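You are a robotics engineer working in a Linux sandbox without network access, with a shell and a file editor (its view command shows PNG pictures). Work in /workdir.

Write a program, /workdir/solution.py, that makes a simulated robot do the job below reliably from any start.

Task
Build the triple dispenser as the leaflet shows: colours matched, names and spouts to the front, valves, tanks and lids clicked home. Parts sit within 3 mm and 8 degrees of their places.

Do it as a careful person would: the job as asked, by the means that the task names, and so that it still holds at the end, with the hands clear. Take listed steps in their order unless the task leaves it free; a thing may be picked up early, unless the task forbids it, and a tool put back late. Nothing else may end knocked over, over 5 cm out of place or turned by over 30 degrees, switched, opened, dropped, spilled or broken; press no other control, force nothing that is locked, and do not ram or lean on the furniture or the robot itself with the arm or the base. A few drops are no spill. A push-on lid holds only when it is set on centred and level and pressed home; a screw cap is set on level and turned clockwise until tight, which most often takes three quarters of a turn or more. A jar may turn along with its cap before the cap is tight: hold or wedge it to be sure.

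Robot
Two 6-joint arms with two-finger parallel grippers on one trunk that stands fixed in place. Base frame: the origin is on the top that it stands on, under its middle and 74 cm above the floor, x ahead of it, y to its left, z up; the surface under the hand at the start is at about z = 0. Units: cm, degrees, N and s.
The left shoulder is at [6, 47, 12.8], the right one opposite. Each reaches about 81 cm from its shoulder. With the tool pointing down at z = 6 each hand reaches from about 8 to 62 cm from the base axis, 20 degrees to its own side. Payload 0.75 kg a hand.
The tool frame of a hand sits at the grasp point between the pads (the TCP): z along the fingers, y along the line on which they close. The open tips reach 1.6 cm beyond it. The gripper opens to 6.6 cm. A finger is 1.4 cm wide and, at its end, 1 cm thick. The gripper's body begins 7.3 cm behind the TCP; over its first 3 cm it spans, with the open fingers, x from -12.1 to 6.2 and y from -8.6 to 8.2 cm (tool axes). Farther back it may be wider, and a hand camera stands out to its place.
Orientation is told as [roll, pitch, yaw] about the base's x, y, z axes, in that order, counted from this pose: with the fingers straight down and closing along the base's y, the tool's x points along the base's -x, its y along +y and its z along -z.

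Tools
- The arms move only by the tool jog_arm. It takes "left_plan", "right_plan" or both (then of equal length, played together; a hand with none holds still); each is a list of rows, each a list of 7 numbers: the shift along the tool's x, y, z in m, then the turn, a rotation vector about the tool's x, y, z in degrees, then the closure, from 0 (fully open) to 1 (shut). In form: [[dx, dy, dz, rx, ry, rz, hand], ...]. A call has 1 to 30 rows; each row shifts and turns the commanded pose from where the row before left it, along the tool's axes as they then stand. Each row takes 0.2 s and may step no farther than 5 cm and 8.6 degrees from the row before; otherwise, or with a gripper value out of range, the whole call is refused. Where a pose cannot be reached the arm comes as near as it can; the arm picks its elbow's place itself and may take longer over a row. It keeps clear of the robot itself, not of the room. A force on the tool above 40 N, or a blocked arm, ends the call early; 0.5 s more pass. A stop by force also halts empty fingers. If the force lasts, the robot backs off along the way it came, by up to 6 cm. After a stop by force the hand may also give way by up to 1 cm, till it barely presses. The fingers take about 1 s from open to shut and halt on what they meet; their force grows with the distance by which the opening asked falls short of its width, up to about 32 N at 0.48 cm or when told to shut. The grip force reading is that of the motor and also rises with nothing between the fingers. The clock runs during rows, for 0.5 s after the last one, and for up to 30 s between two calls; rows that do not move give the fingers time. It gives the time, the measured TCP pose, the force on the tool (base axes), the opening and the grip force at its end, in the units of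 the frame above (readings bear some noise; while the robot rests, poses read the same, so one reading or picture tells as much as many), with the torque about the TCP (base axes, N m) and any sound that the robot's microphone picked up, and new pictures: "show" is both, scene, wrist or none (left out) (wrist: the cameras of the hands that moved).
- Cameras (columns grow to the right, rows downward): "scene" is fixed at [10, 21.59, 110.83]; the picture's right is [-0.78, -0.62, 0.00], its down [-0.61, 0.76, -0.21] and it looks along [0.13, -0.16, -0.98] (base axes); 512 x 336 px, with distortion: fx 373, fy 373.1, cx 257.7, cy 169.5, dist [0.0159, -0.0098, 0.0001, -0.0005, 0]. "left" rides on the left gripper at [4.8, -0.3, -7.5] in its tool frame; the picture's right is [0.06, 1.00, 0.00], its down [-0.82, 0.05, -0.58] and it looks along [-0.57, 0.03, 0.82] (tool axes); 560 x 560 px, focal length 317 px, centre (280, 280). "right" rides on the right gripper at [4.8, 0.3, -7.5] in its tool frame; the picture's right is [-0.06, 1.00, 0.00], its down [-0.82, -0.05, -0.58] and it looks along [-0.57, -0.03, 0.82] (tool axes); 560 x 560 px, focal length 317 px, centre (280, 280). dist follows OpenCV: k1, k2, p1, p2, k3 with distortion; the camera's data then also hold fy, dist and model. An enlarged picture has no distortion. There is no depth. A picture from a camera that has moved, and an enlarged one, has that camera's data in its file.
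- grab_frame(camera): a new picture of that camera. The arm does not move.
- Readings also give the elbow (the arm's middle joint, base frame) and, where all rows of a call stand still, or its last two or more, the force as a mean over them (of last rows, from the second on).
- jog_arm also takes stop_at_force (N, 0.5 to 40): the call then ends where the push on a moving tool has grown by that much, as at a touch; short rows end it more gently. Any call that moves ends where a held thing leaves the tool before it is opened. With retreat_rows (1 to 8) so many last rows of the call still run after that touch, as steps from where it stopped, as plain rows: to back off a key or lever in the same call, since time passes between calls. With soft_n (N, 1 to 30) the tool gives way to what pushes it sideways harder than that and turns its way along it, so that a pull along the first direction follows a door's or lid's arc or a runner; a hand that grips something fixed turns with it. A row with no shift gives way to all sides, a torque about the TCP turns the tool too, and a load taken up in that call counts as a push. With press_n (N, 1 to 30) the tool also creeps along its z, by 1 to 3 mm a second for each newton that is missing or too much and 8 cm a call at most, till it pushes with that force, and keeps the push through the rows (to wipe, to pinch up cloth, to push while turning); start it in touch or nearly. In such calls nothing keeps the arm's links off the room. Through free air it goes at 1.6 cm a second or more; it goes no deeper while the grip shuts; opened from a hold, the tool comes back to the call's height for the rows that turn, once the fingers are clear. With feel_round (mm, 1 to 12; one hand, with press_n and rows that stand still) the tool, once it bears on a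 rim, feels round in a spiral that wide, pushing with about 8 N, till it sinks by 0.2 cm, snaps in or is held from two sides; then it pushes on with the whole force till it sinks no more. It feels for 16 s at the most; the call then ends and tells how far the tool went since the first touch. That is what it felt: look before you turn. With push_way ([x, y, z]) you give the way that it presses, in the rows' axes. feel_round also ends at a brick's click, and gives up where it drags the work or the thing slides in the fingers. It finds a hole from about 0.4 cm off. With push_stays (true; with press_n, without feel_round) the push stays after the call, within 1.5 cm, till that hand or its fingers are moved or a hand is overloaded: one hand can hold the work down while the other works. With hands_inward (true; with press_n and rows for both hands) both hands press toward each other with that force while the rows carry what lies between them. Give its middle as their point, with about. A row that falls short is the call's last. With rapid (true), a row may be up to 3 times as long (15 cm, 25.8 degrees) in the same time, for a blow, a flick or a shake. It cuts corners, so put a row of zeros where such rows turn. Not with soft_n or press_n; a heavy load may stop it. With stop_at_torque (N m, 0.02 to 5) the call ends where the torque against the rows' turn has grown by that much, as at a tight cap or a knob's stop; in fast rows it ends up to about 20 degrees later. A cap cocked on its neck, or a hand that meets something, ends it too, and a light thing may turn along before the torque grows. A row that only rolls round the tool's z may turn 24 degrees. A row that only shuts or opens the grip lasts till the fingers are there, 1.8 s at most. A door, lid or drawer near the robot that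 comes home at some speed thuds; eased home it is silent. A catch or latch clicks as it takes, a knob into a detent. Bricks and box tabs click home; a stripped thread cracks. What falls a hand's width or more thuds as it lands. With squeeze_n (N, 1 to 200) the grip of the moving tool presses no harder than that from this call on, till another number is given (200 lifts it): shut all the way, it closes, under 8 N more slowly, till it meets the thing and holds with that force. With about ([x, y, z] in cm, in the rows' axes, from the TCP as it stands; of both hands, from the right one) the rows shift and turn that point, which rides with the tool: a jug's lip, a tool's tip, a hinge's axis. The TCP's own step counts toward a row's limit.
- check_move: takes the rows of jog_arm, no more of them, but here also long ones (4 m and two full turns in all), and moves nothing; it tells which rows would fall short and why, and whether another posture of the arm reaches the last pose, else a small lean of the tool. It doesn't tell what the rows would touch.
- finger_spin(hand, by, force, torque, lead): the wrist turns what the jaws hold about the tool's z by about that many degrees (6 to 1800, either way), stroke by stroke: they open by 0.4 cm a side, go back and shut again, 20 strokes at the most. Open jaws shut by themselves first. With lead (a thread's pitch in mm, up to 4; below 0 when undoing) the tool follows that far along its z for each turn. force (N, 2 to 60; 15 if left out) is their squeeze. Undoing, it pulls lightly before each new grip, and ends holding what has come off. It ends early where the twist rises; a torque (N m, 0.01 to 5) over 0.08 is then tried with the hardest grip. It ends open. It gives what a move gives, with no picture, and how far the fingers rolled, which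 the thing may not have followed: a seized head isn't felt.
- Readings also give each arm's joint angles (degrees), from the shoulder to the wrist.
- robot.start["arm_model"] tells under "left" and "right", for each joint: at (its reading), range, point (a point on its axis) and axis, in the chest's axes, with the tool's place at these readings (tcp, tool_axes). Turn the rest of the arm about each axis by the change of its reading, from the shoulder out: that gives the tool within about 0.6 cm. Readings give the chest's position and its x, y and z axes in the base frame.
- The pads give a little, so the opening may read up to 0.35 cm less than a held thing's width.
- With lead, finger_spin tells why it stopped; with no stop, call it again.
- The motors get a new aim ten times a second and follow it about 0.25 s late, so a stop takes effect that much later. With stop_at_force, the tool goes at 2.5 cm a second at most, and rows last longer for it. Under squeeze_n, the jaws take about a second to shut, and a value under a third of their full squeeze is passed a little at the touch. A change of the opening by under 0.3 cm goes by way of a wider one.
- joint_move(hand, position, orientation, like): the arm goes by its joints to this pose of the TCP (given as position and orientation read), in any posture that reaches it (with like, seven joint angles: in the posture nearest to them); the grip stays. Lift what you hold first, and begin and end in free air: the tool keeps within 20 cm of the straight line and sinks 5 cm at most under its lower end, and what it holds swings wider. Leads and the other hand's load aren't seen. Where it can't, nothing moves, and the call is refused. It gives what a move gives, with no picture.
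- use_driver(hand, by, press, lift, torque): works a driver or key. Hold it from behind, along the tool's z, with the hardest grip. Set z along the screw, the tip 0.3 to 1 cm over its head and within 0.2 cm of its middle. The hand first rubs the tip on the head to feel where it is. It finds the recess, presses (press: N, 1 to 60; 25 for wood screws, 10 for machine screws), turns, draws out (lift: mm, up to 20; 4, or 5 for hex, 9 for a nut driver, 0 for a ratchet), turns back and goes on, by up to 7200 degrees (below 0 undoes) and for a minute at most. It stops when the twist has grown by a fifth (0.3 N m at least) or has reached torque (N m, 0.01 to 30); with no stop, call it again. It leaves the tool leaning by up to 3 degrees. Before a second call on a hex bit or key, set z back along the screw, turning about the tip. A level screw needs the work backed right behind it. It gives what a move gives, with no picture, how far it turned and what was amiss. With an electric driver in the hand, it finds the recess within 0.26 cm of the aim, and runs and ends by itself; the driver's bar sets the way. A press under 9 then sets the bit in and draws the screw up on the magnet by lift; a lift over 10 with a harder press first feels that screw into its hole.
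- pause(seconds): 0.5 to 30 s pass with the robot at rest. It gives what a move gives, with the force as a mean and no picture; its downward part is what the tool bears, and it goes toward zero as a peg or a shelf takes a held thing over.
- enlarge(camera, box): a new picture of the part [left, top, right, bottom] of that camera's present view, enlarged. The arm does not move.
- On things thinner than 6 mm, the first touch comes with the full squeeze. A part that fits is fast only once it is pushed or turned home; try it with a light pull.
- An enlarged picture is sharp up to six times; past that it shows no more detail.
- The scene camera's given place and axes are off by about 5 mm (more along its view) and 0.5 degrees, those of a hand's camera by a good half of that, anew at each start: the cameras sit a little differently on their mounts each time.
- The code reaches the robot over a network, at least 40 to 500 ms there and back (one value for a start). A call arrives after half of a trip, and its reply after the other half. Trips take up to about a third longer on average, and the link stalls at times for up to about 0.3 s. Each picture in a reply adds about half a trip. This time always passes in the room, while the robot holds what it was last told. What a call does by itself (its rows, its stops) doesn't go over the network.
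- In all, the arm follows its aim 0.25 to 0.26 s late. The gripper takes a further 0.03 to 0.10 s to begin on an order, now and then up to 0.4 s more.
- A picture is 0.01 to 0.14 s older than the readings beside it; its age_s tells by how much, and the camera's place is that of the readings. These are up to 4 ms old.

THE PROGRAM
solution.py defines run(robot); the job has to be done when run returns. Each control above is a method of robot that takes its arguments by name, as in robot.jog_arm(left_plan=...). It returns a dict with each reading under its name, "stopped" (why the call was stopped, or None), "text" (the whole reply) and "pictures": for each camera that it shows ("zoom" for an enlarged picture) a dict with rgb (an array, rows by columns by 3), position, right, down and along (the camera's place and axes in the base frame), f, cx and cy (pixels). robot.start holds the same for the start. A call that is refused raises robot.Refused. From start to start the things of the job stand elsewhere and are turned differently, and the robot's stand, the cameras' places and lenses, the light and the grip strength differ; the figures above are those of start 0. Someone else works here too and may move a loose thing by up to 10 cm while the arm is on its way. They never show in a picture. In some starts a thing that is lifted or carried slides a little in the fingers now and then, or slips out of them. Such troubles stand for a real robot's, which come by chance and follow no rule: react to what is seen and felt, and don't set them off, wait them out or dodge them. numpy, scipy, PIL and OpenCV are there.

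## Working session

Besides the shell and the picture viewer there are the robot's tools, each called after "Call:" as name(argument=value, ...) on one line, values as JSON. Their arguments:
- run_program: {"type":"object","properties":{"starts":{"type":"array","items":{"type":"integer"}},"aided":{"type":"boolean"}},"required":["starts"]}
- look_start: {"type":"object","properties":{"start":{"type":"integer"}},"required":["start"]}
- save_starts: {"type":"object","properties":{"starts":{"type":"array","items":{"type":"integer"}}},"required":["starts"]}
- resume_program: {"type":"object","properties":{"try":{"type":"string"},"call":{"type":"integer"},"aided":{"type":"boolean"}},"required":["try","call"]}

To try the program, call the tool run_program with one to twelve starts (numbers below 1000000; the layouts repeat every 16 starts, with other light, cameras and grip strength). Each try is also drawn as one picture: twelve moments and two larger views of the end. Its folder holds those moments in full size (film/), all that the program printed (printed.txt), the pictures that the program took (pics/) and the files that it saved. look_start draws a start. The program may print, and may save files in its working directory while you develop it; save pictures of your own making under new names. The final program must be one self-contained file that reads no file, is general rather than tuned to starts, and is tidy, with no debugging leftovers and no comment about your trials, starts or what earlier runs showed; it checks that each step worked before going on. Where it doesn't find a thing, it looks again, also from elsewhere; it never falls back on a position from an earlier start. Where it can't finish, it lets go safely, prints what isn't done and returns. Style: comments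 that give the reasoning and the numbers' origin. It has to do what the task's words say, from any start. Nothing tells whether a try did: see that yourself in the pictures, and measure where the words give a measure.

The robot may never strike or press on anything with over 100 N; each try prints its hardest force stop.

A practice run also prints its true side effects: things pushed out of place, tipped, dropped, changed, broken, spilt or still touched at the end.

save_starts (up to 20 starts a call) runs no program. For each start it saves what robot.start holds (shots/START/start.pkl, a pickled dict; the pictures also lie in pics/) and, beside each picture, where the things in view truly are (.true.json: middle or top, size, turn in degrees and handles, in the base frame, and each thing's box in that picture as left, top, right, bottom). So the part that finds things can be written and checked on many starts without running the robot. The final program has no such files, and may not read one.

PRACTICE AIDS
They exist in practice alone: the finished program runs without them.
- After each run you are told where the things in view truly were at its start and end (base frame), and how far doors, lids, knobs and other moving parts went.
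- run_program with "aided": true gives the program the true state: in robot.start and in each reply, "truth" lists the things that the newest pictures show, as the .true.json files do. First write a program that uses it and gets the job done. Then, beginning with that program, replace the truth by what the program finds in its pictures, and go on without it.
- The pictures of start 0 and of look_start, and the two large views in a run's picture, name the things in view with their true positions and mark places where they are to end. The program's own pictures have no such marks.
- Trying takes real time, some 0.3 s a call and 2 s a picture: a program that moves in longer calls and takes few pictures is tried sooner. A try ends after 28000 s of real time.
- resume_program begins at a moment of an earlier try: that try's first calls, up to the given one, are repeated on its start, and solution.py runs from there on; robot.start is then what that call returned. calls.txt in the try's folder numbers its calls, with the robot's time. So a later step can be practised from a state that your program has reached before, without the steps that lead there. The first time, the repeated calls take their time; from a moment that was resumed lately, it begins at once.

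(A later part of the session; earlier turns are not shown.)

```bash
cd /workdir && cat src/60_plan.py
```

```text
# ---------------------------------------------------------------------------
# Planning: where a hand fits, how it takes a part, and the way there.
# ---------------------------------------------------------------------------

TIP = 1.6          # the finger tips reach this far beyond the TCP


@functools.cache
def hand_points(opening):
    """Points all over the hand, in the tool's axes; the sizes come from the
    task's description and from pictures of the other hand."""
    def skin(xs, ys, zs, spacing):
        grid = np.stack(np.meshgrid(*[np.linspace(a, b, int(abs(b - a) / spacing) + 2) for a, b in (xs, ys, zs)]), -1)
        keep = np.ones(grid.shape[:3], bool)
        keep[1:-1, 1:-1, 1:-1] = False
        return grid[keep]

    points = [skin(both(2.5), both(8.5), (-10.4, -7.4), 2.2),          # finger rail
              skin((4, 6.3), both(1.2), (-9.7, -7.4), 2),              # camera
              skin((-12.5, -6.5), both(2.7), (-14.5, -9.6), 2.5),      # block opposite the camera
              skin((-4.3, 3.5), both(3.5), (-23, -10.4), 3)]           # wrist
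    for z in np.r_[np.arange(TIP, -2, -0.6), -3, -3.9, -4.7, -5.6, -6.5]:
        half, outer = (np.interp(-z, (-TIP, 1.5, 3, 3.9, 4.7, 7), sizes)
                       for sizes in ((0.7, 1.35, 2.1, 3, 3.1, 2.1), (1, 1.5, 2.1, 2.7, 3, 3)))
        points.append([(x, side * (opening / 2 + y), z) for x in (-half, 0, half) for y in (0.1, outer) for side in (-1, 1)])
    return np.concatenate(points)


class Room:
    """The things that an arm has to keep clear of. `guard` gives the added cost
    of a hand's pose for coming close to the robot itself."""

    FAR = 4.0

    def __init__(self, things, guard):
        self.solids, self.guard = [], guard
        for thing in things:
            for solid in thing.solids:
                corners, normals = apply(thing.pose, solid.corners), solid.planes[:, :3] @ thing.pose[:3, :3].T
                self.solids.append((corners.min(0), corners.max(0), normals, solid.planes[:, 3] - normals @ thing.pose[:3, 3]))
        self.low, self.high = (np.array([solid[k] for solid in self.solids]) for k in (0, 1))

    def distance(self, points, radius=0.0):
        """How near balls round these points come to any thing, up to FAR."""
        least, margin = self.FAR, self.FAR + radius
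        for k in np.flatnonzero(((points.max(0) > self.low - margin) & (points.min(0) < self.high + margin)).all(1)):
            low, high, normals, offsets = self.solids[k]
            near = points[((points > low - margin) & (points < high + margin)).all(1)]
            if len(near):
                least = min(least, (near @ normals.T + offsets).max(1).min() - radius)
        return least

    def clearance(self, q, side, points):
        """The least distance of the arm, with these points on its tool, from
        any thing, and the height of the lowest of the points."""
        _, shoulder, elbow, wrist, _, _, tool = links(q, side)
        points = apply(tool, points)
        limbs = np.r_[np.linspace(shoulder[:3, 3], elbow[:3, 3], 7)[4:], np.linspace(elbow[:3, 3], wrist[:3, 3], 8)]
        return np.array([min(self.distance(points), self.distance(limbs, 3.5)), points[:, 2].min()])


def posture_cost(q):
    """How awkward a posture is, or infinity outside the range that is used:
    the joints' limits less a margin, with elbow and wrist kept well bent."""
    if q is None or (q < (-120, -90, 27, -110, 20, -169)).any() or (q > (120, 66, 165, 110, 120, 169)).any():
        return np.inf
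    return max(0, 48 - q[2]) / 12 + max(0, 40 - q[4]) / 15 + max(0, abs(q[5]) - 150) / 15


# Carried things pass over the tallest loose part (8 cm), wherever it may have been moved.
CRUISE = 9.5


def ladder(room, side, pose, points):
    """The postures that lift the tool from a pose in steps of 1.5 cm, as far as there is room, each
    with the height of the tool's lowest point. Where it gets tight, the tool edges sideways."""
    rungs, needed = [], -np.inf
    for height in np.arange(0, 32, 1.5):
        best = -np.inf, None, None, None
        for step in ((0, 0), (0.6, 0), (-0.6, 0), (0, 0.6), (0, -0.6))[:5 if rungs else 1]:
            q = lifted(shift(*step) @ pose, height, side) if best[0] < 0.8 else None
            if q is not None and not (rungs and np.abs(q - rungs[-1][0]).max() > 40):
                gap, lowest = room.clearance(q, side, points)
                if gap > max(needed, best[0] + 0.1):
                    best = gap, q, lowest, shift(*step) @ pose
        gap, q, lowest, pose = best
        if q is None:
            break
        needed = needed if rungs else min(gap - 0.25, 0.45)
        rungs.append((q, lowest))
    return rungs


def passable(room, side, postures, points, gap, strict):
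    """Whether the way through these postures keeps this gap from everything. Unless
    `strict`, it may begin and end with less, if that grows quickly from there."""
    way = np.concatenate([np.linspace(a, b, int(np.abs(b - a) @ (0.5, 0.5, 0.4, 0.2, 0.2, 0.1)) + 2)
                          for a, b in zip(postures, postures[1:])])
    needed = np.tile((gap, CRUISE - 1), (len(way), 1))
    for k in () if strict else (0, len(way) - 1):
        growth = np.outer(np.abs(np.arange(len(way)) - k) - 2, (0.12, 0.3))
        needed = np.minimum(needed, room.clearance(way[k], side, points) + growth)
    return all((room.clearance(q, side, points) > least).all() for q, least in zip(way, needed))


# Shoulder, elbow, forearm roll and wrist of two high postures, 28 and 16 cm out.
DRAWN_IN = (-14, 88, 0, 105), (-36, 104, 0, 110)


def find_path(room, side, start, goal, points):
    """Joint waypoints from one pose to another: straight up, across, straight down. The crossing
    is at the lowest height that leaves room all round; failing that, the arm draws in to turn."""
    ladders = [ladder(room, side, pose, points) for pose in (start, goal)]
    if not all(ladders):
        return None
    # A fast shoulder trails its aim by up to 3 cm at the hand.
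    for drawn, rule, level in itertools.product((None, *DRAWN_IN), ((3.2, True), (1.8, True), (1.8, False)), np.arange(CRUISE, 34, 2.0)):
        tops = [next((k for k, (_, lowest) in enumerate(rungs) if lowest >= level), len(rungs) - 1) for rungs in ladders]
        up, down = ([q for q, _ in rungs[:top + 1]] for rungs, top in zip(ladders, tops))
        across = [up[-1], *([np.r_[q[0], drawn, q[5]] for q in (up[-1], down[-1])] if drawn else []), down[-1]]
        if passable(room, side, across, points, *rule):
            # Each corner comes twice, so that the arm catches up there.
            return up[:0:-2][::-1] + across + down[:0:-2] + down[:1]
    return None


# How each kind of part is taken: how far behind the tips it is pinched and how
# high the tips are on it. They stay above the rim or the tank that it goes into.
Hold = collections.namedtuple("Hold", "depth height")
HOLDS = {"plate": Hold(0.65, 1.1), "valve": Hold(1.0, 1.2), "seal": Hold(0.35, 0.22),
         "tank": Hold(1.2, 5.3), "strainer": Hold(0.45, 2.08), "lid": Hold(0.8, 0.55)}
# The hand's turns on a part that is not round, and their costs. A valve is taken by its sides,
# clear of its push bar; a plate by its faces, or by its ends where the hand has to lean that way.
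GRASP_YAWS = {"plate": {90: 0.0, 270: 0.0, 0: 2.0, 180: 2.0}, "valve": {0: 0.0, 180: 0.0}}
TILTS = (0, -8, 8, -16, 16, -24, 24, -32, 32, -40, 40)
HOVER = 4.0        # a hand waits this far above a place to look at it

Move = collections.namedtuple("Move", "cost side tilt grasp goal")
NO_MOVE = Move(np.inf, None, None, None, None)


def pinch(kind):
    """The place between the pads where a part is held, in the tool's axes."""
    return shift(z=TIP - HOLDS[kind].depth)


def grasp(kind, yaw, tilt):
    """The tool's pose in the part's axes; the hand tilts about the closing line."""
    hold = HOLDS[kind]
    height = hold.height + hold.depth * np.cos(np.radians(tilt)) + 0.7 * abs(np.sin(np.radians(tilt)))
    return shift(z=height) @ turn(z=yaw) @ turn(y=tilt) @ DOWN @ inv(pinch(kind))


def width(part, tool):
    """The part's width between the fingers of a tool posed in its axes."""
    solids = part.solids[:3:2] if part.kind == "valve" else part.solids[:1]     # a valve's push bar counts too
    return np.ptp(np.concatenate([solid.corners for solid in solids]) @ tool[:3, 1])


def gape(part, tool):
    """How wide the fingers are before they take the part and after they let it go."""
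    return round(min(width(part, tool) + 2.4, 6.6), 1)


def station_cost(room, side, pose, opening, limit=np.inf):
    """The cost of bringing the hand straight down to a pose, or infinity from
    `limit` on. At the very end the tips are meant to come close to things."""
    points, cost, gap = hand_points(opening), 0.0, Room.FAR
    for height in (0, 1.1, HOVER):
        q = inverse(shift(z=height) @ pose, side)
        cost = max(cost, posture_cost(q))
        if cost + 2.5 * max(0, 1.3 - gap) >= limit:
            return np.inf
        distance, lowest = room.clearance(q, side, points)
        gap = min(gap, distance if height else apply(pose, points[points[:, 2] < -2.5])[:, 2].min() - 0.6)
        if min(gap, distance) < 0.15 or lowest < -0.1:
            return np.inf
    return cost + 2.5 * max(0, 1.3 - gap)


def best_move(room, part, pose, goal, sides=tuple(SHOULDERS)):
    """The best way for one hand to take a part from a pose to a goal. A round
    part may be taken, and set down, with the hand turned any way."""
    turns, best = GRASP_YAWS.get(part.kind, {None: 0.0}), NO_MOVE
    for tilt, side, turned in itertools.product(TILTS, sides, turns):
        cost = abs(tilt) / 12 + turns[turned] + 1.5 * part.failures[side, tilt]
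        if cost < best.cost:
            options = [grasp(part.kind, yaw, tilt) for yaw in (range(0, 360, 20) if turned is None else [turned])]
            opening = gape(part, options[0])
            setting, set_down = best_station(room, side, goal, options, opening, best.cost - cost)
            taking, taken = best_station(room, side, pose, options, opening, best.cost - cost - setting)
            if cost + setting + taking < best.cost:
                best = Move(cost + setting + taking, side, tilt, taken, goal @ set_down @ inv(taken))
    return best


def best_station(room, side, pose, grasps, opening, limit):
    """The least cost under `limit` of holding a part at a pose, and which of these grasps has it."""
    best = np.inf, None
    for option in sorted(grasps, key=lambda option: turn_cost(pose @ option, side)):
        cost = turn_cost(pose @ option, side)
        if cost < min(limit, best[0]):
            cost += station_cost(room, side, pose @ option, opening, min(limit, best[0]) - cost)
        if cost < min(limit, best[0]):
            cost += room.guard(side, pose @ option)
        if cost < min(limit, best[0]):
            best = cost, option
    return best


def turn_cost(tool, side):
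    """Other things being equal, the camera faces the shoulder, so the wrist turns least."""
    outward = (tool[:3, 3] - SHOULDERS[side])[:2]
    return 0.15 * (1 + tool[:2, 0] @ outward / norm(outward))


# Setting a part down on the way, and taking it anew, is worth this much awkwardness.
RELAY = 4.0


def free_places(room, sides):
    """Places on the table, the handiest for these arms first."""
    def bother(place):
        """A rough guess: arms work best 28 to 50 cm from their shoulders, and with room round the part."""
        reaches = [norm(place - SHOULDERS[side][:2]) for side in sides]
        gap = room.distance(np.array([[*place, 0.5], [*place, 5]]), 4.0)
        return sum(max(0, reach - 50, 56 - 2 * reach) / 4 for reach in reaches) + 0.6 * (Room.FAR - gap) + 99 * (gap < 0.8)

    places = []
    for place in sorted(map(np.array, itertools.product(np.arange(13, 49, 1.5), np.arange(-45, 45, 1.5))), key=bother):
        if len(places) < 15 and all(norm(place - other) > 3.5 for other in places) and bother(place) < 50:
            places.append(place)
    return places


def best_relay(room, later, part, goal):
    """The move to a free place on the table from which a part best goes on to its
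    goal, with the cost of both moves. `later` is the room as it will be by then."""
    first, second = best_move(room, part, part.pose, part.pose).side, best_move(later, part, goal, goal).side
    best = NO_MOVE
    for count, place in enumerate(free_places(later, (first, second)) if first and second else ()):
        if count >= 5 and best.side:
            break
        x, y = place - SHOULDERS[second][:2]
        for yaw in range(0, 360, 90 if part.kind in GRASP_YAWS else 360):
            pose = shift(*place) @ turn(z=np.degrees(np.arctan2(y, x)) + yaw)
            onward = best_move(later, part, pose, goal, [second]).cost + RELAY
            move = best_move(room, part, part.pose, pose, [first]) if onward < best.cost else NO_MOVE
            if move.cost + onward < best.cost:
                best = move._replace(cost=move.cost + onward)
    return best


# How far from its foot a fallen part is pinched: near its middle, a strainer on its flange, a valve level with its push bar.
WAISTS = {"plate": 1.2, "valve": 2.65, "seal": 0.45, "tank": 4.0, "strainer": 2.35, "lid": 1.2}


def fallen_grasps(room, part):
    """The ways to take a fallen part, closing along a fairly level line across its axis: (cost, side, tilt, grasp)."""
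    up, planes = part.pose[2, :3], whole_solids(part.kind, part.colour)[0].planes
    juts = Room([Thing("juts", None, np.eye(4), part.solids[1::2])], None) if part.kind == "valve" else None
    bearings = range(0, 360, 90) if part.kind in GRASP_YAWS else np.degrees(np.arctan2(up[1], up[0])) + np.arange(0, 360, 30)
    lines = [line for line in (turn(z=bearing)[:3, 0] for bearing in bearings) if abs(line @ up) < 0.65]
    for line, side, tilt in itertools.product(lines, SHOULDERS, range(-56, 57, 8)):
        down = (line * (line @ up) - up) / np.sqrt(1 - (line @ up) ** 2)
        for lift in (0, 0.3, 0.6, 0.9, 1.2, 1.5):
            point = (0, 0, WAISTS[part.kind]) + lift * up
            tool = frame(point, np.c_[np.cross(line, down), line, down]) @ turn(y=tilt) @ inv(pinch(part.kind))
            fingers = apply(tool, hand_points(round(width(part, tool), 1)))
            # The pads must be on the part, and on a round one at its widest.
            if (planes @ (*point, 1)).max() > 0.15 or (part.kind not in GRASP_YAWS and norm(point[:2]) > 0.5):
                break
            if apply(part.pose, fingers)[:, 2].min() > part.lowest(part.pose) + 0.12 and not (juts and juts.distance(fingers) < 0.2):
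                cost = station_cost(room, side, part.pose @ tool, gape(part, tool)) + 1.5 * part.failures[side, tilt]
                if cost < np.inf:
                    yield cost + abs(tilt) / 30 + 4 * abs(line @ up) + turn_cost(part.pose @ tool, side), side, tilt, tool
                    break


def resting_poses(part, tool):
    """The poses in which a hand that holds a part so can let it go on the table, turned about the
    closing line, each with a cost: 8 for each quarter turn that it then lacks to being upright."""
    line = tool[:3, 1]
    upright = frame(rotation=np.array([np.cross(line, (0, 0, 1)), line, (0, 0, 1)]))
    leans = {0: 0, 90: 90, -90: 90, 180: 180}
    if part.kind == "seal":
        leans = {0: 0, 180: 0}
    if part.kind == "valve":
        # Upside down it leans on its stub. It cannot lie on its spout, so from there it goes round by its back.
        back = -1 if line[1] < -0.5 else 1
        leans = {0: 0, 90 * back: 90, 142 * back: 142} | ({-90: 90, -142: 142} if abs(line[1]) < 0.5 else {-145 * back: 215})
    for lean, lack in leans.items():
        # Up to 16 degrees short of that, it drops the rest of the way by itself.
        for short in (0, 8, -8, 16, -16):
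            pose = turn(y=lean + short) @ upright
            lowest = min(part.lowest(pose), apply(pose @ tool, hand_points(6.6))[:, 2].min() - 0.1)
            if lowest > part.lowest(pose) - 0.6:
                middle = apply(pose, (0, 0, WAISTS[part.kind]))
                yield lack / 11 + abs(short) / 8 + (middle[2] - lowest) / 2, shift(*-middle[:2], -lowest) @ pose


def handy(pose):
    """Whether a hand can lean in over the top end of a part that is left lying so."""
    tool = tool_at(*pose[:2, 3], 2, np.degrees(np.arctan2(*-pose[1::-1, 2])), -40)
    postures = [q * (1, 1, 1, 1, 1, 0) for side in SHOULDERS if (q := inverse(tool, side)) is not None]
    return abs(pose[2, 2]) > 0.5 or any(posture_cost(q) < 1 for q in postures)


def best_tumble(room, part):
    """The move that gets a fallen part nearest to standing. A hand that leans one way to take it and the other
    way to set it down turns it by up to a quarter. With no room for that, it is brought to where there is."""
    plans = [(taking + lack, side, tilt, tool, pose)
             for taking, side, tilt, tool in fallen_grasps(room, part) for lack, pose in resting_poses(part, tool)]
    places, best = {side: free_places(room, (side, side)) for side in SHOULDERS}, NO_MOVE
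    for cost, side, tilt, tool, pose in sorted(plans, key=lambda plan: plan[0]):
        if cost + 0.5 > best.cost:
            break
        cost += room.guard(side, part.pose @ tool)
        for place in [place for place in places[side] if norm(place - part.middle()[:2]) > 3][:4]:
            options = [turn(z=yaw) @ pose @ tool for yaw in range(0, 360, 30) if handy(shift(*place) @ turn(z=yaw) @ pose)]
            setting, option = best_station(room, side, shift(*place), options, gape(part, tool), best.cost - cost)
            if cost + setting < best.cost:
                best = Move(cost + setting, side, tilt, tool, shift(*place) @ option @ inv(tool))
    return best


def best_shove(room, part):
    """The push, 3 cm long, that gets a part clearest of what it lies against. The move's grasp is the tool's pose behind it."""
    body, corners, best = Room([part], None), apply(part.pose, part.corners), NO_MOVE
    fingers = hand_points(0.0)[hand_points(0.0)[:, 2] > -4]
    for bearing in range(0, 360, 20):
        way = turn(z=bearing)[:3, 0]
        before, soon, after = (room.distance(corners + far * way) for far in (0, 1, 3))
        if soon < before - 0.1 or after < before + 1:
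            continue
        for depth, yaw, tilt in itertools.product((1.8, 1.2, 0.7), range(0, 360, 90), (0, -16, 16, -32, 32)):
            tool = tool_at(*part.middle()[:2], corners[:, 2].max() - depth, bearing + yaw, tilt) @ shift(z=-TIP)
            sweep = np.concatenate([apply(tool, fingers) + (0, 0, height) for height in range(4)])
            tool = shift(*-way * next(back for back in np.arange(0, 20, 0.2) if body.distance(sweep - back * way) > 0.3)) @ tool
            for side in SHOULDERS:
                cost = 2 * (Room.FAR - after) + abs(tilt) / 12 - depth + part.failures[side, tilt]
                cost += max(station_cost(room, side, shift(*far * way) @ tool, 0.0, best.cost - cost) for far in (0, 3.3))
                if cost < best.cost and room.guard(side, tool) < np.inf:
                    best = Move(cost, side, tilt, inv(part.pose) @ tool, shift(*3 * way) @ part.pose)
    return best
```

```bash
cd /workdir && cat dev/full.py; echo ------; cat dev/inj.py; echo ------; cat dev/e45.py
```

```text
# ---- development logging ----
import time, traceback
np.set_printoptions(precision=2, suppress=True, linewidth=190, floatmode='fixed')
DETAIL=open('detail.txt','w')
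import builtins
def log(*a): builtins.print(*a,file=DETAIL,flush=True)
class S: clock=0; n=0; ctx=None; quiet=0; calls=0; reply={}; truth=[]; note=[]
def bgr(view): return np.clip(view.image[:,:,::-1]*160,0,255).astype(np.uint8).copy()
def overlay(view,fit):
    im=bgr(view)
    for s in fit.solids:
        Q=apply(fit.pose,s.corners)
        if Q[:,2].min()>.3 and s.colour: cv2.polylines(im,[(cv2.convexHull(view.pixels(Q).astype(np.float32))*16).astype(np.int32)],True,(0,0,255),1,cv2.LINE_AA,4)
    for t,ok in zip(fit.targets,fit.on_edge): cv2.circle(im,tuple(int(round(a)) for a in t),1,(0,255,255) if ok else (255,0,255),-1)
    return im
def wrapm(cls,name):
    def deco(f):
        old=getattr(cls,name); setattr(cls,name,lambda self,*a,**k: f(old,self,*a,**k))
    return deco
FITS=[]
@wrapm(Fit,'__init__')
def _(old,self,*a,**k): old(self,*a,**k); FITS.append(self); del FITS[:-40]
def show(tag,f):
    S.n+=1; cv2.imwrite('o%03d.jpg'%S.n,overlay(f.view,f),[1,80]); log('      fit',S.n,tag,'c%d'%S.calls,f.seen,'%.2f'%f.support,f.change,np.sqrt(np.diag(f.cov))[:3])
T0=time.time(); CAP=42
class Proxy:
    def __init__(s,r): s.r=r; s.start=r.start; s.Refused=r.Refused
    def __getattr__(s,n):
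        def call(**k):
            if time.time()-T0>CAP*60: raise TimeoutError('cap')
            r=getattr(s.r,n)(**k); S.calls+=1; S.truth=r.get('truth') or S.truth
            if 'clock' in r: S.clock=r['clock']; S.reply=r
            if r.get('heard'): log('   HEARD',r['heard'],'c%d'%S.calls); S.note.append(r['heard'])
            if n=='jog_arm' and (r['stopped'] or 'out of reach' in r['text']): log('   TEXT c%d'%S.calls,r['stopped'],re.findall('out of reach.*',r['text']))
            return r
        return call
@wrapm(Arm,'approach')
def _(old,self,goal,point,*a):
    S.ctx=goal,point; log('  approach',a,'from',-self.error(goal,point)); old(self,goal,point,*a)
@wrapm(Arm,'lower')
def _(old,self,goal,point,*a):
    S.ctx=goal,point; log('  lower',np.round(a,2),'from',-self.error(goal,point),'drag %.1f'%self.drag); r=old(self,goal,point,*a)
    if not r: log('  blocked')
    return r
@wrapm(Arm,'nudge')
def _(old,self,step):
    old(self,step); F=S.reply.get(self.side+'_mean force') or [0]
    log('    c%d'%(S.calls),-self.error(*S.ctx),'F',np.round(F,1),'step',step[:5])
@wrapm(Arm,'press')
def _(old,self,p,d,most):
    log('  press',most); r=old(self,p,d,most); log('  pressed',r)
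    if 'stuck' in d.__code__.co_freevars: S.note.append('wedge%d'%r)
    return r
@wrapm(Arm,'tap')
def _(old,self,goal,p,d,depths):
    log('  tap'); S.tap=1; S.ctx=goal,p; old(self,goal,p,d,depths); S.tap=0
@wrapm(Arm,'send')
def _(old,self,rows,**k):
    old(self,rows,**k)
    if getattr(S,'tap',0) and len(rows)>4: log('    push c%d'%S.calls,-self.error(*S.ctx)); S.note.append('.')
@wrapm(Hands,'seated')
def _(old,self,eye,part):
    r=old(self,eye,part)
    show('seated %s %.2f'%(part.kind,r),FITS[-1])
    if r>.7 and not (SEATS[part.kind].clicks and r<2): S.lines[-1]+=' seat=%.1f'%r
    return r
@wrapm(View,'coverage')
def _(old,self,*a): r=old(self,*a); log('      coverage %.2f'%r); return r
@wrapm(Bench,'calibrate')
def _(old,self,*a): r=old(self,*a); show('base %s'%r,FITS[-1]); return r
@wrapm(Hands,'measure')
def _(old,self,eye,part,d):
    try: old(self,eye,part,d)
    finally: show('table',FITS[-1])
@wrapm(Hands,'measure_held')
def _(old,self,eye,*a,**k):
    p=self.held.pose; del FITS[:]; r=old(self,eye,*a,**k); FITS and show('held',FITS[0])
    if len(FITS)>1: show('sought',max(FITS[1:],key=lambda f:f.hits*f.support)); S.note.append('sought')
    log('      held moved',untwist(inv(pinch(self.held.kind))@self.held.pose@inv(p)@pinch(self.held.kind)),'w',eye.arm.opening,r); return r
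@wrapm(Hands,'sight')
def _(old,self,eye,*a):
    if not a: S.note.append('try')
    old(self,eye,*a)
@wrapm(Job,'look_round')
def _(old,self):
    old(self); print('base',self.calibration.state[:4],'n',len(self.loose),'least',round(self.loose[-1].evidence),'fronts?',sum(not p.front_known for p in self.loose),'t',S.clock)
    log('white',[e.white for e in self.eyes.values()],'leaflet',[t.pose[:2,3] for t in self.surroundings[1:]])
    for p in self.sightings: log(p,p.pose[:3,3],round(heading(p.pose)),round(p.evidence),p.front_known,p in self.loose)
@wrapm(Hands,'press_top')
def _(old,self,part,d): log(' = press_top',part,'c%d'%S.calls); S.note.append('TOP'+part.kind[0]); return old(self,part,d)
@wrapm(Hands,'press_below')
def _(old,self,part): log(' = press_below',part,'c%d'%S.calls); S.note.append('PINCH'+part.kind[0]); old(self,part)
@wrapm(Hands,'reach_over')
def _(old,self,*a): r=old(self,*a); log('  over',r[0].side,r[1],r[0].q); return r
@wrapm(Job,'secure')
def _(old,self):
    S.note=[]; u=self.unheard; old(self)
    if S.note: S.lines[-1]+=' | '+' '.join(S.note)+(' OWED' if self.doubts else '')+(' UNHEARD' if u!=self.unheard else ''); log('SECURED',S.lines[-1])
@wrapm(Hands,'shove')
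def _(old,self,part,move):
    log('\n== shove',part,part.middle(),move.side,move.tilt,(move.goal-part.pose)[:3,3],'c%d'%S.calls); S.lines.append('SHOVE'); old(self,part,move)
S.lines=[]
def near_truth(part,p):
    c=[t for t in S.truth if part.kind in t['name']]
    t=min(c,key=lambda t:norm(np.subtract(t['centre'],p)),default=None)
    return t and (t['centre'],t.get('tilt'))
SHOTS=[]
@wrapm(Shot,'__init__')
def _(old,self,*a): old(self,*a); SHOTS.append(self)
@wrapm(Bench,'examine')
def _(old,self,part,near):
    del SHOTS[:]; log(' = examine',part,near,'c%d'%S.calls); r=old(self,part,near)
    mid=apply(part.pose,(0,0,part.corners[:,2].max()/2)); tilt=angle_between(part.pose[:3,2],(0,0,1))
    log('   examined',r,len(SHOTS),'middle',mid,'tilt %.0f'%tilt,'resting',part.resting,'fallen',part.fallen,'front',part.front_known,'truth',near_truth(part,mid))
    S.lines.append('X%.0f%s'%(tilt,'' if part.resting else '^') if r else 'X-')
    ims=[]
    for sh in SHOTS:
        im=bgr(sh.view)
        for s in part.solids:
            Q=apply(inv(sh.camera)@part.pose,s.corners)
            cv2.polylines(im,[(cv2.convexHull(sh.view.pixels(Q).astype(np.float32))*16).astype(np.int32)],True,(0,0,255),1,cv2.LINE_AA,4)
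        ims.append(cv2.resize(im,(380,380),interpolation=cv2.INTER_AREA))
    if ims: cv2.imwrite('x%04d.jpg'%S.calls,np.hstack(ims),[1,80])
    return r
_fp=find_pose
def find_pose(*a):
    r=_fp(*a); log('      find_pose score %.2f resting %s lead %.1f'%(r[0],r[1],r[3])); return r
@wrapm(Job,'carry')
def _(old,self,part,move,column=None):
    S.note=[]; t0=S.clock; log('\n==',part,part.pose[:2,3],move.side,'tilt',move.tilt,'cost %.1f'%move.cost,'->',column or move.goal[:2,3],'t%.0f c%d'%(S.clock,S.calls),inverse(move.goal@move.grasp,move.side))
    try: old(self,part,move,column)
    except Trouble as e: log('TROUBLE',e,S.note); S.lines.append('!%s c%d %s'%(part.kind[:3],S.calls,' '.join(n for n in S.note if n not in ('try','sought')))); raise
    n=S.note.count('try')
    line='%s %s%d%s %s'%((part.colour[0]+'.' if part.kind not in PLAIN else '')+part.kind[:3],move.side[0],move.tilt,' x%d'%n if n>1 else '' if column else ' relay',' '.join(n for n in S.note if n not in ('try','sought')))
    S.lines.append(line.strip()); log('DONE',line)
import pickle,sys,types
sys.modules['sol']=types.ModuleType('sol')
for _c in (Job,Ear,Arm,Eye,View,Thing,Solid,Calibration): _c.__module__='sol'; setattr(sys.modules['sol'],_c.__name__,_c)
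class Pk(pickle.Pickler):
    def persistent_id(s,o): return 'robot' if isinstance(o,Proxy) else 'img' if isinstance(o,np.ndarray) and o.ndim==3 and o.shape[0]>300 else None
class Un(pickle.Unpickler):
    def persistent_load(s,k): return s.robot if k=='robot' else np.ones((560,560,3),np.float32)
@wrapm(Job,'advance')
def _(old,self,kind):
    if len(self.open_columns(kind))==3:
        with open('state_%s.pkl'%kind,'wb') as f: Pk(f).dump((self,S.calls))
        log('SNAPSHOT',kind,S.calls)
    old(self,kind)
import builtins
def print(*a,**k):
    t=' '.join(map(str,a))
    if t.startswith(('Trying again','Going on','Trying another')): log('PRINT',t); S.lines+=[] if 'held thing' in t or 'stopped in row' in t else ['<%s>'%t.split(': ',1)[1][:40].replace('the ','')]
    else: builtins.print(t,**k)
def run(robot):
    resumed=robot.start.get('clock')!=0
    if resumed:
        u=Un(open(open('/workdir/resume.txt').read().strip(),'rb')); u.robot=Proxy(robot); job,S.calls=u.load(); job.look_round=lambda:None
    else: job=Job(Proxy(robot))
    try:
        try: job.build()
        except (Trouble, robot.Refused) as trouble: print(f"Giving up: {trouble}.")
        job.finish()
    except Exception as e:
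        log(traceback.format_exc()); print('CRASH',repr(e)[:200])
    log('LINES','; '.join(S.lines)); print('; '.join(l for l in S.lines if not re.fullmatch(r'[a-z.]+ [lr]-?\d+( x2| relay)?( snap)?( \| TOP.[ .]*snap \.)?',l))); print('owed',job.clicks_owed(),'cpu %.0f'%time.process_time())
------

# ---- drop injection ----
import random
P_DROP=.33
class I: rnd=None; mode=None; job=None; done=set(); n=0; k=0
@wrapm(Job,'carry')
def _(old,self,part,move,column=None):
    I.job=self; I.rnd=random.Random(int(abs(part.pose[0,3]*1e4))); I.mode=None
    key=(part.kind,column)
    if column and key not in I.done and I.rnd.random()<P_DROP:
        I.done.add(key); I.mode=I.rnd.choice(['travel','travel','travel','travel','nudge','rise']); I.k=I.rnd.randrange(0,5)
    old(self,part,move,column)
@wrapm(Arm,'send')
def _(old,self,rows,**k):
    if I.mode and I.job.held and rows:
        names=[f.name for f in traceback.extract_stack()]
        hit=I.mode=='travel' and 'cross' in names or I.mode=='rise' and 'rise' in names
        if I.mode=='nudge' and 'nudge' in names: I.k-=1; hit=I.k<0
        if hit:
            n=len(rows); a=I.rnd.randrange(1,max(2,n-3)) if I.mode!='nudge' else 0
            part=I.job.held; wide=max(0,1-(self.opening+1.2)/6.6)
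            rows=[list(r) for r in rows[:a+3]]+self.still(1); rows=[list(r) for r in rows]
            for r in rows[a:]: r[6]=wide
            old(self,rows); old(self,self.still(2))
            log('   INJECT',I.mode,a,n,self.pose()[:3,3],'c%d'%S.calls); S.note.append('DROP:%s'%I.mode); I.mode=None
            self.command=self.q+self.sag; self.way=np.zeros(6)
            raise Trouble('the held thing left the tool')
    old(self,rows,**k)
------

import random
def run(robot):
    job=Job(Proxy(robot)); job.look_round(); rnd=random.Random(int(job.calibration.state[1]*1000))
    parts=sorted(job.loose,key=lambda p:rnd.random()); old=[p.middle() for p in parts]; data=[]; onbase=0
    for part in parts:
        if part not in job.loose or (part.kind=='seal' and onbase>=4): continue
        try:
            m=best_move(job.room(but=part),part,part.pose,part.pose)
            if not m.side: continue
            job.pick(part,m); arm=job.arms[m.side]; eye=job.eyes[m.side]; room=job.room()
            base=part.kind=='seal' or (onbase<4 and rnd.random()<.25)
            for _ in range(300):
                place=apply(job.calibration.base(),(rnd.uniform(-9,1),rnd.uniform(-10,10),0)) if base else np.array([rnd.uniform(18,48),rnd.uniform(-30,50),0])
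                if not base and room.distance(np.array([place]),3)<2: continue
                tool=tool_at(*(place+(0,0,rnd.uniform(9,13)+3*base+4*(part.kind=='tank'))),rnd.uniform(-180,180),0)@turn(x=rnd.uniform(-30,30),y=rnd.uniform(-50,50))
                q=inverse(tool,m.side)
                if posture_cost(q)<1.5 and room.clearance(q,m.side,hand_points(6.6))[0]>2: break
            job.travel(m.side,tool); onbase+=base
            job.held=None; arm.grip(6.6); arm.rest()
            rec=dict(kind=part.kind,colour=part.colour,where=place,shots=[])
            def shot(eye,view): return dict(image=(view.image*100).clip(0,255).astype(np.uint8),f=view.f,centre=view.centre,camera=eye.arm.camera(),fingers=inv(eye.arm.mount()))
            eye=job.look_at(place,30,[m.side]) or job.look_at(place,30,SHOULDERS); rec['wide']=shot(eye,eye.view)
            c=[t for t in S.truth if part.kind in t['name'].split()[-1] and all(norm(np.subtract(t['centre'],o))>.7 for o in old)]
            if not c: print(part.kind,'not seen'); continue
            t=min(c,key=lambda t:norm(t['centre']-place)); rec['truth']=t; point=np.array(t['centre']); old.append(point)
            ways=[]
            def dislike(camera):
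                way=camera[:3,3]-point
                return sum(max(0,55-angle_between(way,o))/10 for o in ways)+(angle_between(way,(0,0,1))/15 if not ways else 0)+5*(job.room().distance(point+np.outer(np.linspace(.3,1,8),way))<1.5)
            for k in range(4):
                e=job.look_at(point,21,[eye.arm.side],tilts=(0,-20,20,-35,35),dislike=dislike)
                if e: ways.append(e.arm.camera()[:3,3]-point); rec['shots'].append(shot(e,e.zoom(point,7)))
            rec['known']=[(t.kind,t.colour,t.pose,[(s.corners,s.colour,s.hole) for s in t.solids]) for t in job.things()]
            data.append(rec); pickle.dump(data,open('drops.pkl','wb'))
            job.surroundings.append(Thing('junk',None,shift(*point),[Solid(lathe((2,-1),(2,1),n=8))]))
            print(part.kind[:3]+str(rec['truth']['tilt'])+'B'*base,end=' ')
        except Trouble as e:
            print(part.kind,e); job.last_place=np.array([25.,20,0]); job.recover(m.side)
```

```bash
cd /workdir && cat src/40_arm.py
```

```text
# ---------------------------------------------------------------------------
# The arms. Joints: waist, shoulder, elbow, forearm roll, wrist pitch, tool
# roll. Link lengths and ranges are those of robot.start["arm_model"].
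# ---------------------------------------------------------------------------

SHOULDERS = {"left": np.array([6.0, 47.0, 12.8]), "right": np.array([6.0, -47.0, 12.8])}
UPPER_ARM, FOREARM, HAND = np.array([6.0, 0.0, 30.0]), 30.0, 19.97
JOINT_AXES = (2, 1, 1, 2, 1, 2)
DOWN = frame(rotation=np.diag([-1.0, 1.0, -1.0]))    # the tool at roll = pitch = yaw = 0


class Trouble(Exception):
    """A step did not go as meant, and may be tried again."""


def tool_at(x, y, z, yaw=0.0, tilt=0.0):
    return shift(x, y, z) @ turn(z=yaw) @ turn(y=tilt) @ DOWN


def links(q, side):
    """The frame of each joint after it has turned, and last the tool's."""
    pose, frames = frame(SHOULDERS[side]), []
    offsets = (0, 0, 0), (0, 0, 0), UPPER_ARM, (0, 0, FOREARM), (0, 0, 0), (0, 0, 0)
    for angle, axis, offset in zip(q, JOINT_AXES, offsets):
        pose = pose @ frame(offset, rot(np.eye(3)[axis] * angle))
        frames.append(pose)
    return frames + [pose @ shift(z=HAND)]


def forward(q, side):
    return links(q, side)[-1]


def jacobian(q, side):
    """The tool's twist, in its own axes, for a degree of each joint."""
    *joints, tool = links(q, side)
    return np.array([adjoint(inv(tool) @ joint)[:, 3 + axis] for joint, axis in zip(joints, JOINT_AXES)]).T


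def inverse(pose, side):
    """The joint angles for a tool pose, elbow up, or None beyond the reach."""
    x, y, z = pose[:3, 3] - HAND * pose[:3, 2] - SHOULDERS[side]
    upper, span = norm(UPPER_ARM), norm((x, y, z))
    bend = (span ** 2 - upper ** 2 - FOREARM ** 2) / (2 * upper * FOREARM)
    if abs(bend) >= 1:
        return None
    bend, crook = np.arccos(bend), np.arctan2(UPPER_ARM[0], UPPER_ARM[2])
    lean = np.arctan2(np.hypot(x, y), z) - np.arctan2(FOREARM * np.sin(bend), upper + FOREARM * np.cos(bend))
    arm = np.degrees([np.arctan2(y, x), lean - crook, bend + crook])
    rest = (rot((0, 0, arm[0])) @ rot((0, arm[1] + arm[2], 0))).T @ pose[:3, :3]
    return np.r_[arm, np.degrees([np.arctan2(rest[1, 2], rest[0, 2]), np.arccos(np.clip(rest[2, 2], -1, 1)),
                                  np.arctan2(rest[2, 1], -rest[2, 0])])]


def lifted(pose, height, side):
    """The joints that hold the tool this much higher. Where that is out of
    reach, the hand leans back towards its shoulder just as far as needed."""
    outward = (pose[:3, 3] - SHOULDERS[side]) * (1, 1, 0)
    axis = np.cross(outward, (0, 0, 1)) / norm(outward)
    for lean in range(0, 64, 4):
        q = inverse(frame(pose[:3, 3] + (0, 0, height), rot(axis * lean) @ pose[:3, :3]), side)
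        if q is not None and q[2] > 24 and q[4] < 123 and abs(q[5]) < 171:
            return q
    return None


def picture_pose(picture):
    axes = np.c_[picture["right"], picture["down"], picture["along"]]
    return frame(picture["position"], Rotation.from_matrix(axes).as_matrix())


def read_pose(reading, side):
    turned = Rotation.from_euler("xyz", reading[side + "_orientation"], degrees=True)
    return frame(reading[side + "_position"], turned.as_matrix()) @ DOWN


class Calibration:
    """A Kalman filter for what the readings do not tell: the dispenser's place
    (x, y, z, heading) and, for each arm, the offsets of its joints, their
    momentary play and how its camera sits on the hand."""

    BASE = slice(0, 4)
    OFFSETS = {"left": slice(4, 10), "right": slice(22, 28)}
    PLAY = {"left": slice(10, 16), "right": slice(28, 34)}
    MOUNT = {"left": slice(16, 22), "right": slice(34, 40)}
    PLAY_SIGMA = np.array([0.1, 0.12, 0.12, 0.2, 0.2, 0.2])

    def __init__(self):
        # Most of the 2 to 6 degrees that a hand is off come from its wrist.
        arm = [1.0, 1.0, 1.0, 2.8, 2.0, 2.5, *self.PLAY_SIGMA, 0.25, 0.25, 0.35, 0.3, 0.3, 0.3]
        self.state, self.cov = np.zeros(40), spread(3, 3, 0.2, 3, *arm, *arm)

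    def base(self):
        return shift(*self.state[:3]) @ turn(z=self.state[3])

    def offsets(self, side):
        return self.state[self.OFFSETS[side]] + self.state[self.PLAY[side]]

    def moved(self, side, travel):
        """The play of a joint is partly forgotten as the arm moves."""
        keep = np.ones(40)
        keep[self.PLAY[side]] = np.exp(-(np.abs(travel) + 0.3 * np.abs(travel).max()) / 25 - 0.01)
        self.state *= keep
        self.cov *= np.outer(keep, keep)
        self.cov[self.PLAY[side], self.PLAY[side]] += np.diag((1 - keep[self.PLAY[side]] ** 2) * self.PLAY_SIGMA ** 2)

    def update(self, expect, fit, own):
        """Takes in a fit. `expect()` gives the pose that the state predicts for
        it and how that changes with the state; `own` is the covariance of what
        the state does not cover."""
        weight = fit.information @ np.linalg.inv(np.eye(6) + own @ fit.information)
        before = self.state.copy()
        for _ in range(3):
            pose, slopes = expect()
            gain = self.cov @ slopes.T @ np.linalg.solve(np.eye(6) + weight @ slopes @ self.cov @ slopes.T, weight)
            self.state = before + gain @ (untwist(inv(pose) @ fit.pose) + slopes @ (self.state - before))
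        self.cov -= gain @ slopes @ self.cov
        self.cov = (self.cov + self.cov.T) / 2


class Ear:
    """Keeps each "snap" of a catch that takes and each "pop" of one that lets go."""

    def __init__(self):
        self.sounds = []
        self.column = None      # where a hand works, or has last worked
        self.popped = []        # that column for each pop not yet seen to

    def hear(self, reply):
        sounds = re.findall("snap|pop", reply.get("heard") or "")
        self.sounds += sounds
        self.popped += [self.column] * sounds.count("pop")

    def listen(self):
        """A function that tells whether a catch has taken since now."""
        start = len(self.sounds)
        return lambda: "snap" in self.sounds[start:]


class Arm:
    """One arm. Poses are true ones, as far as the calibration knows them; `q`
    are the joint angles as read and `command` those that the motors aim at."""

    # Weight keeps each joint this far from its aim, before it is measured.
    SAG = np.array([0.0, -0.45, -0.1, 0.0, 0.0, 0.0])
    # Torque for a degree between aim and joint, in N cm.
    STIFFNESS = np.array([300.0, 560.0, 470.0, 150.0, 130.0, 40.0])
    # On the way down, friction reads as an upward force of about 3 N that wavers by 1 N; a rise of 2.5 N is a touch.
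    DRAG, TOUCH = 3.0, 2.5

    def __init__(self, robot, side, calibration, ear):
        self.robot, self.side, self.calibration, self.ear = robot, side, calibration, ear
        self.q, self.closure = inverse(read_pose(robot.start, side), side), 0.0
        self.take(robot.start)
        self.sag, self.way = self.SAG.copy(), np.zeros(6)
        self.drag = self.DRAG       # as read in the present descent
        self.command = self.q + self.sag
        self.nominal_mount = inv(read_pose(robot.start, side)) @ picture_pose(robot.start["pictures"][side])

    def take(self, reply):
        self.opening = reply[self.side + "_grip_width"]
        self.force = (reply.get(self.side + "_mean force") or reply[self.side + "_contact_force"])[2]
        self.ear.hear(reply)
        self.is_read_at(read_pose(reply, self.side))

    def is_read_at(self, pose):
        q = inverse(pose, self.side)
        self.calibration.moved(self.side, q - self.q)
        self.q = q

    def true_joints(self):
        return self.q + self.calibration.offsets(self.side)

    def pose(self):
        return forward(self.true_joints(), self.side)

    def mount(self):
        return self.nominal_mount @ twist(self.calibration.state[Calibration.MOUNT[self.side]])

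    def camera(self):
        return self.pose() @ self.mount()

    def joints_for(self, pose):
        q = inverse(pose, self.side)
        if q is None:
            raise Trouble(f"the {self.side} hand does not reach that far")
        return q - self.calibration.offsets(self.side)

    def levers(self, point):
        """How a degree of each joint shifts this point of the tool and turns the tool, in the robot's axes."""
        axes = self.pose()[:3, :3]
        return adjoint(frame(-axes @ point, axes)) @ jacobian(self.true_joints(), self.side)

    def band(self, q):
        """How far friction keeps each joint behind its aim; the shoulder's grows with its load."""
        reach = norm((forward(q, self.side)[:3, 3] - SHOULDERS[self.side])[:2])
        return np.array([0.06, 0.35 + 0.0165 * reach, 0.48, 0.14, 0.26, 0.17])

    def steps(self, postures):
        """The rows from each of these postures to the next."""
        poses = [forward(q, self.side) for q in postures]
        changes = [untwist(inv(a) @ b) for a, b in zip(poses, poses[1:])]
        return [[*(change[:3] / 100).tolist(), *change[3:].tolist(), self.closure] for change in changes]

    def rows(self, commands):
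        """Rows that lead the aim through these joint angles, evenly in each
        joint, and at most nine tenths of the longest allowed."""
        rows = []
        for command in commands:
            count = int(np.abs(command - self.command).max() / 10) + 1
            while True:
                more = self.steps(np.linspace(self.command, command, count + 1))
                size = max(max(norm(row[:3]) / 0.045, norm(row[3:6]) / 7.7) for row in more)
                if size <= 1:
                    break
                count = max(count + 1, int(count * size))
            rows, self.command = rows + more, command
        return rows

    def still(self, count):
        return [[0, 0, 0, 0, 0, 0, self.closure]] * count

    def send(self, rows, **options):
        """Plays rows. If they are cut short, the robot aims at where it stands."""
        for first in range(0, len(rows), 30):
            reply = self.robot.jog_arm(**{self.side + "_plan": rows[first:first + 30]}, **options)
            self.take(reply)
            short = re.search("out of reach.*", reply["text"])
            if reply["stopped"] or short:
                self.command, self.sag, self.way = self.q.copy(), self.SAG.copy(), np.zeros(6)
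                raise Trouble(f"the {self.side} arm ended early: {reply['stopped'] or short.group()}")

    def rest(self):
        """Gives fingers that have lost their hold the time to shut."""
        self.take(self.robot.pause(seconds=1))

    def may_go(self, pose):
        """Whether the robot's guard against meeting itself lets the hand come down to a pose."""
        postures = np.linspace(self.command, self.joints_for(shift(z=4) @ pose), 5)
        rows = self.steps([*postures, self.joints_for(pose)])
        return "robot's body" not in self.robot.check_move(**{self.side + "_plan": rows})["text"]

    def follow(self, waypoints):
        """Moves through joint waypoints, leading each joint by its friction."""
        commands, last, start = [], self.q, self.q
        for q in waypoints:
            self.way = np.where(np.abs(q - last) > 0.03, np.sign(q - last), self.way)
            commands.append(q + self.sag + self.way * self.band(q))
            last = q
        self.send(self.rows(commands) + self.still(2))
        if np.abs(last - self.q).max() > 3:
            # That is more than friction or weight can do: the aim is not where it was thought to be.
            self.command = self.command + self.q - last
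        else:
            # A joint that has moved lies at the edge of its band, which shows its sag.
            # The waist bears no weight, so what it is off by is mostly chance.
            self.sag += (np.abs(self.q - start) > 0.12) * (last - self.q) * (0.3, 0.8, 0.8, 0.6, 0.6, 0.6)

    def line(self, goal):
        """Moves the tool straight to a pose, at about 12 cm a second."""
        start = self.pose()
        change = untwist(inv(start) @ goal)
        count = int(max(norm(change[:3]) / 2.5, norm(change[3:]) / 4)) + 1
        self.follow([self.joints_for(start @ twist(change * k / count)) for k in range(1, count + 1)])

    def rise(self, height):
        q = lifted(self.pose(), height, self.side)
        if q is None:
            raise Trouble(f"the {self.side} hand cannot go up")
        self.line(forward(q, self.side))

    def nudge(self, step):
        """Adds a little to the aim. Joints that go on the way they went keep
        their friction, so this is far more exact than a fresh aim would be."""
        self.way = np.where(np.abs(step) > 0.03, np.sign(step), self.way)
        self.send(self.rows([self.command + step]) + self.still(2))

    def slack(self, step):
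        """What a shoulder or elbow that has to turn back for a step needs first to get across its friction."""
        way, lead = np.sign(step) * (np.abs(step) > 0.15) * (0, 1, 1, 0, 0, 0), self.command - self.sag - self.q
        return (way * self.band(self.q) - lead) * (way * lead < 0)

    def error(self, goal, point):
        """The shift of a point of the tool, and the turn, that are missing to a pose."""
        pose = self.pose()
        return np.r_[apply(goal, point) - apply(pose, point), rotvec(goal @ inv(pose))]

    def height(self, goal, point):
        return -self.error(goal, point)[2]

    def sinking(self, point):
        """The joint steps for a centimetre straight down."""
        return np.linalg.lstsq(self.levers(point), (0, 0, -1, 0, 0, 0), rcond=None)[0]

    def steering(self, goal, point, down, gain):
        """The joint steps that lower a point of the tool and make up `gain` of
        what else it is off. Shoulder and elbow stick for long once they turn
        back, so they are only hurried or held back, and the wrist does the rest."""
        plain, weights = down * self.sinking(point), 1 / np.array([0.02, 0.02, 0.2, 0.4, 0.4, 0.3])
        wish = gain * self.error(goal, point) * (1, 1, 0, 0.7, 0.7, 0.7)
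        most = np.r_[0.6 * np.abs(plain[1:3]) + 1e-3, np.full(3, np.inf)]
        return plain + np.r_[0, lsq_linear(self.levers(point)[:, 1:] * weights[:, None], wish * weights, (-most, most)).x]

    def approach(self, goal, point, height):
        """Homes in on a goal while coming down through free air to this height
        over it. Strides of about 0.8 cm are long enough to break every joint loose."""
        self.drag = self.DRAG
        for count in range(10):
            above = self.height(goal, point) - height
            if above < 0.2:
                return
            step = self.steering(goal, point, above / np.ceil(above / 0.95), 0.75)
            step += self.slack(step)
            # The waist sticks and then jumps, so it is only told where it belongs.
            step[0] = self.joints_for(goal)[0] + self.sag[0] - self.command[0]
            self.nudge(step)
            if self.force > self.drag + 3 * self.TOUCH:
                break
            self.drag = max(self.drag, self.force) if count else self.force
        raise Trouble(f"the {self.side} hand met something on its way down")

    def lower(self, goal, point, height, stride, gain=0.0):
        """Goes on down after an approach. Gives False if the tool comes to bear
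        on something, or a catch takes, before it is at this height."""
        snapped = self.ear.listen()
        for _ in range(20):
            before = self.height(goal, point)
            if before < height + 0.08:
                return True
            down = min(stride, before - height)
            self.nudge(self.steering(goal, point, down, gain))
            missed = down - before + self.height(goal, point)
            if snapped():
                break
            if self.force - self.drag > self.TOUCH * (1 if missed > 0.4 * down else 3):
                # While the arm is held up, the soft wrist goes on and pushes sideways; that is taken back.
                self.nudge(-max(missed, 0) * self.sinking(point))
                break
        return False

    def press(self, point, done, most):
        """Pushes straight down at a point of the tool until done(), with up to
        `most` newtons. An aim deep in the work would wind up the wrist and lever
        the column over, so a step is mostly the joints' torques for 1.8 N, and
        only for the rest the little way that a catch gives."""
        step = 0.05 * self.sinking(point) - 1.8 * np.degrees(self.levers(point)[2]) / self.STIFFNESS
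        for _ in range(most):
            if done() or self.force > self.drag + most:
                break
            self.nudge(step)
        return done()

    def tap(self, goal, point, done, forces):
        """Pushes on something about as high as the shoulder until done(), with one of these forces
        after the other. There the shoulder alone moves the tool straight down and up, so no other
        joint drags it sideways. Each push is one call, as the aim drifts between calls."""
        shoulder, lever = np.eye(6)[1], -self.levers(point)[2, 1]
        down, newton = shoulder / lever, shoulder * np.degrees(lever) / self.STIFFNESS
        # With its aim in the middle of its friction, the wrist yields to either side at under 2 N.
        relax = -self.way * self.band(self.q) * (0, 0, 0, 1, 1, 1)
        for count in range(10):
            above = self.height(goal, point) - 0.45
            if above < 0.1 or done() or self.force > self.drag + 3 * self.TOUCH:
                break
            self.nudge(down * min(above, 0.45) + (0 if count else relax + self.slack(shoulder)))
        level = self.command + down * min(self.height(goal, point), 0.55)
        clear = level - 1.5 * down - 2 * self.band(self.q) * shoulder
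        for force in forces:
            push = [] if done() else [level + force * newton - short * down for short in (0.7, 0.5, 0.3, 0.1, 0)]
            self.send(self.rows(push) + self.still(1) + self.rows([clear]) + self.still(2))
            if done():
                break
        self.way = -shoulder

    def grip(self, opening, squeeze=200):
        self.closure = float(np.clip(1 - opening / 6.6, 0, 1))
        self.send(self.still(3), squeeze_n=squeeze)
```

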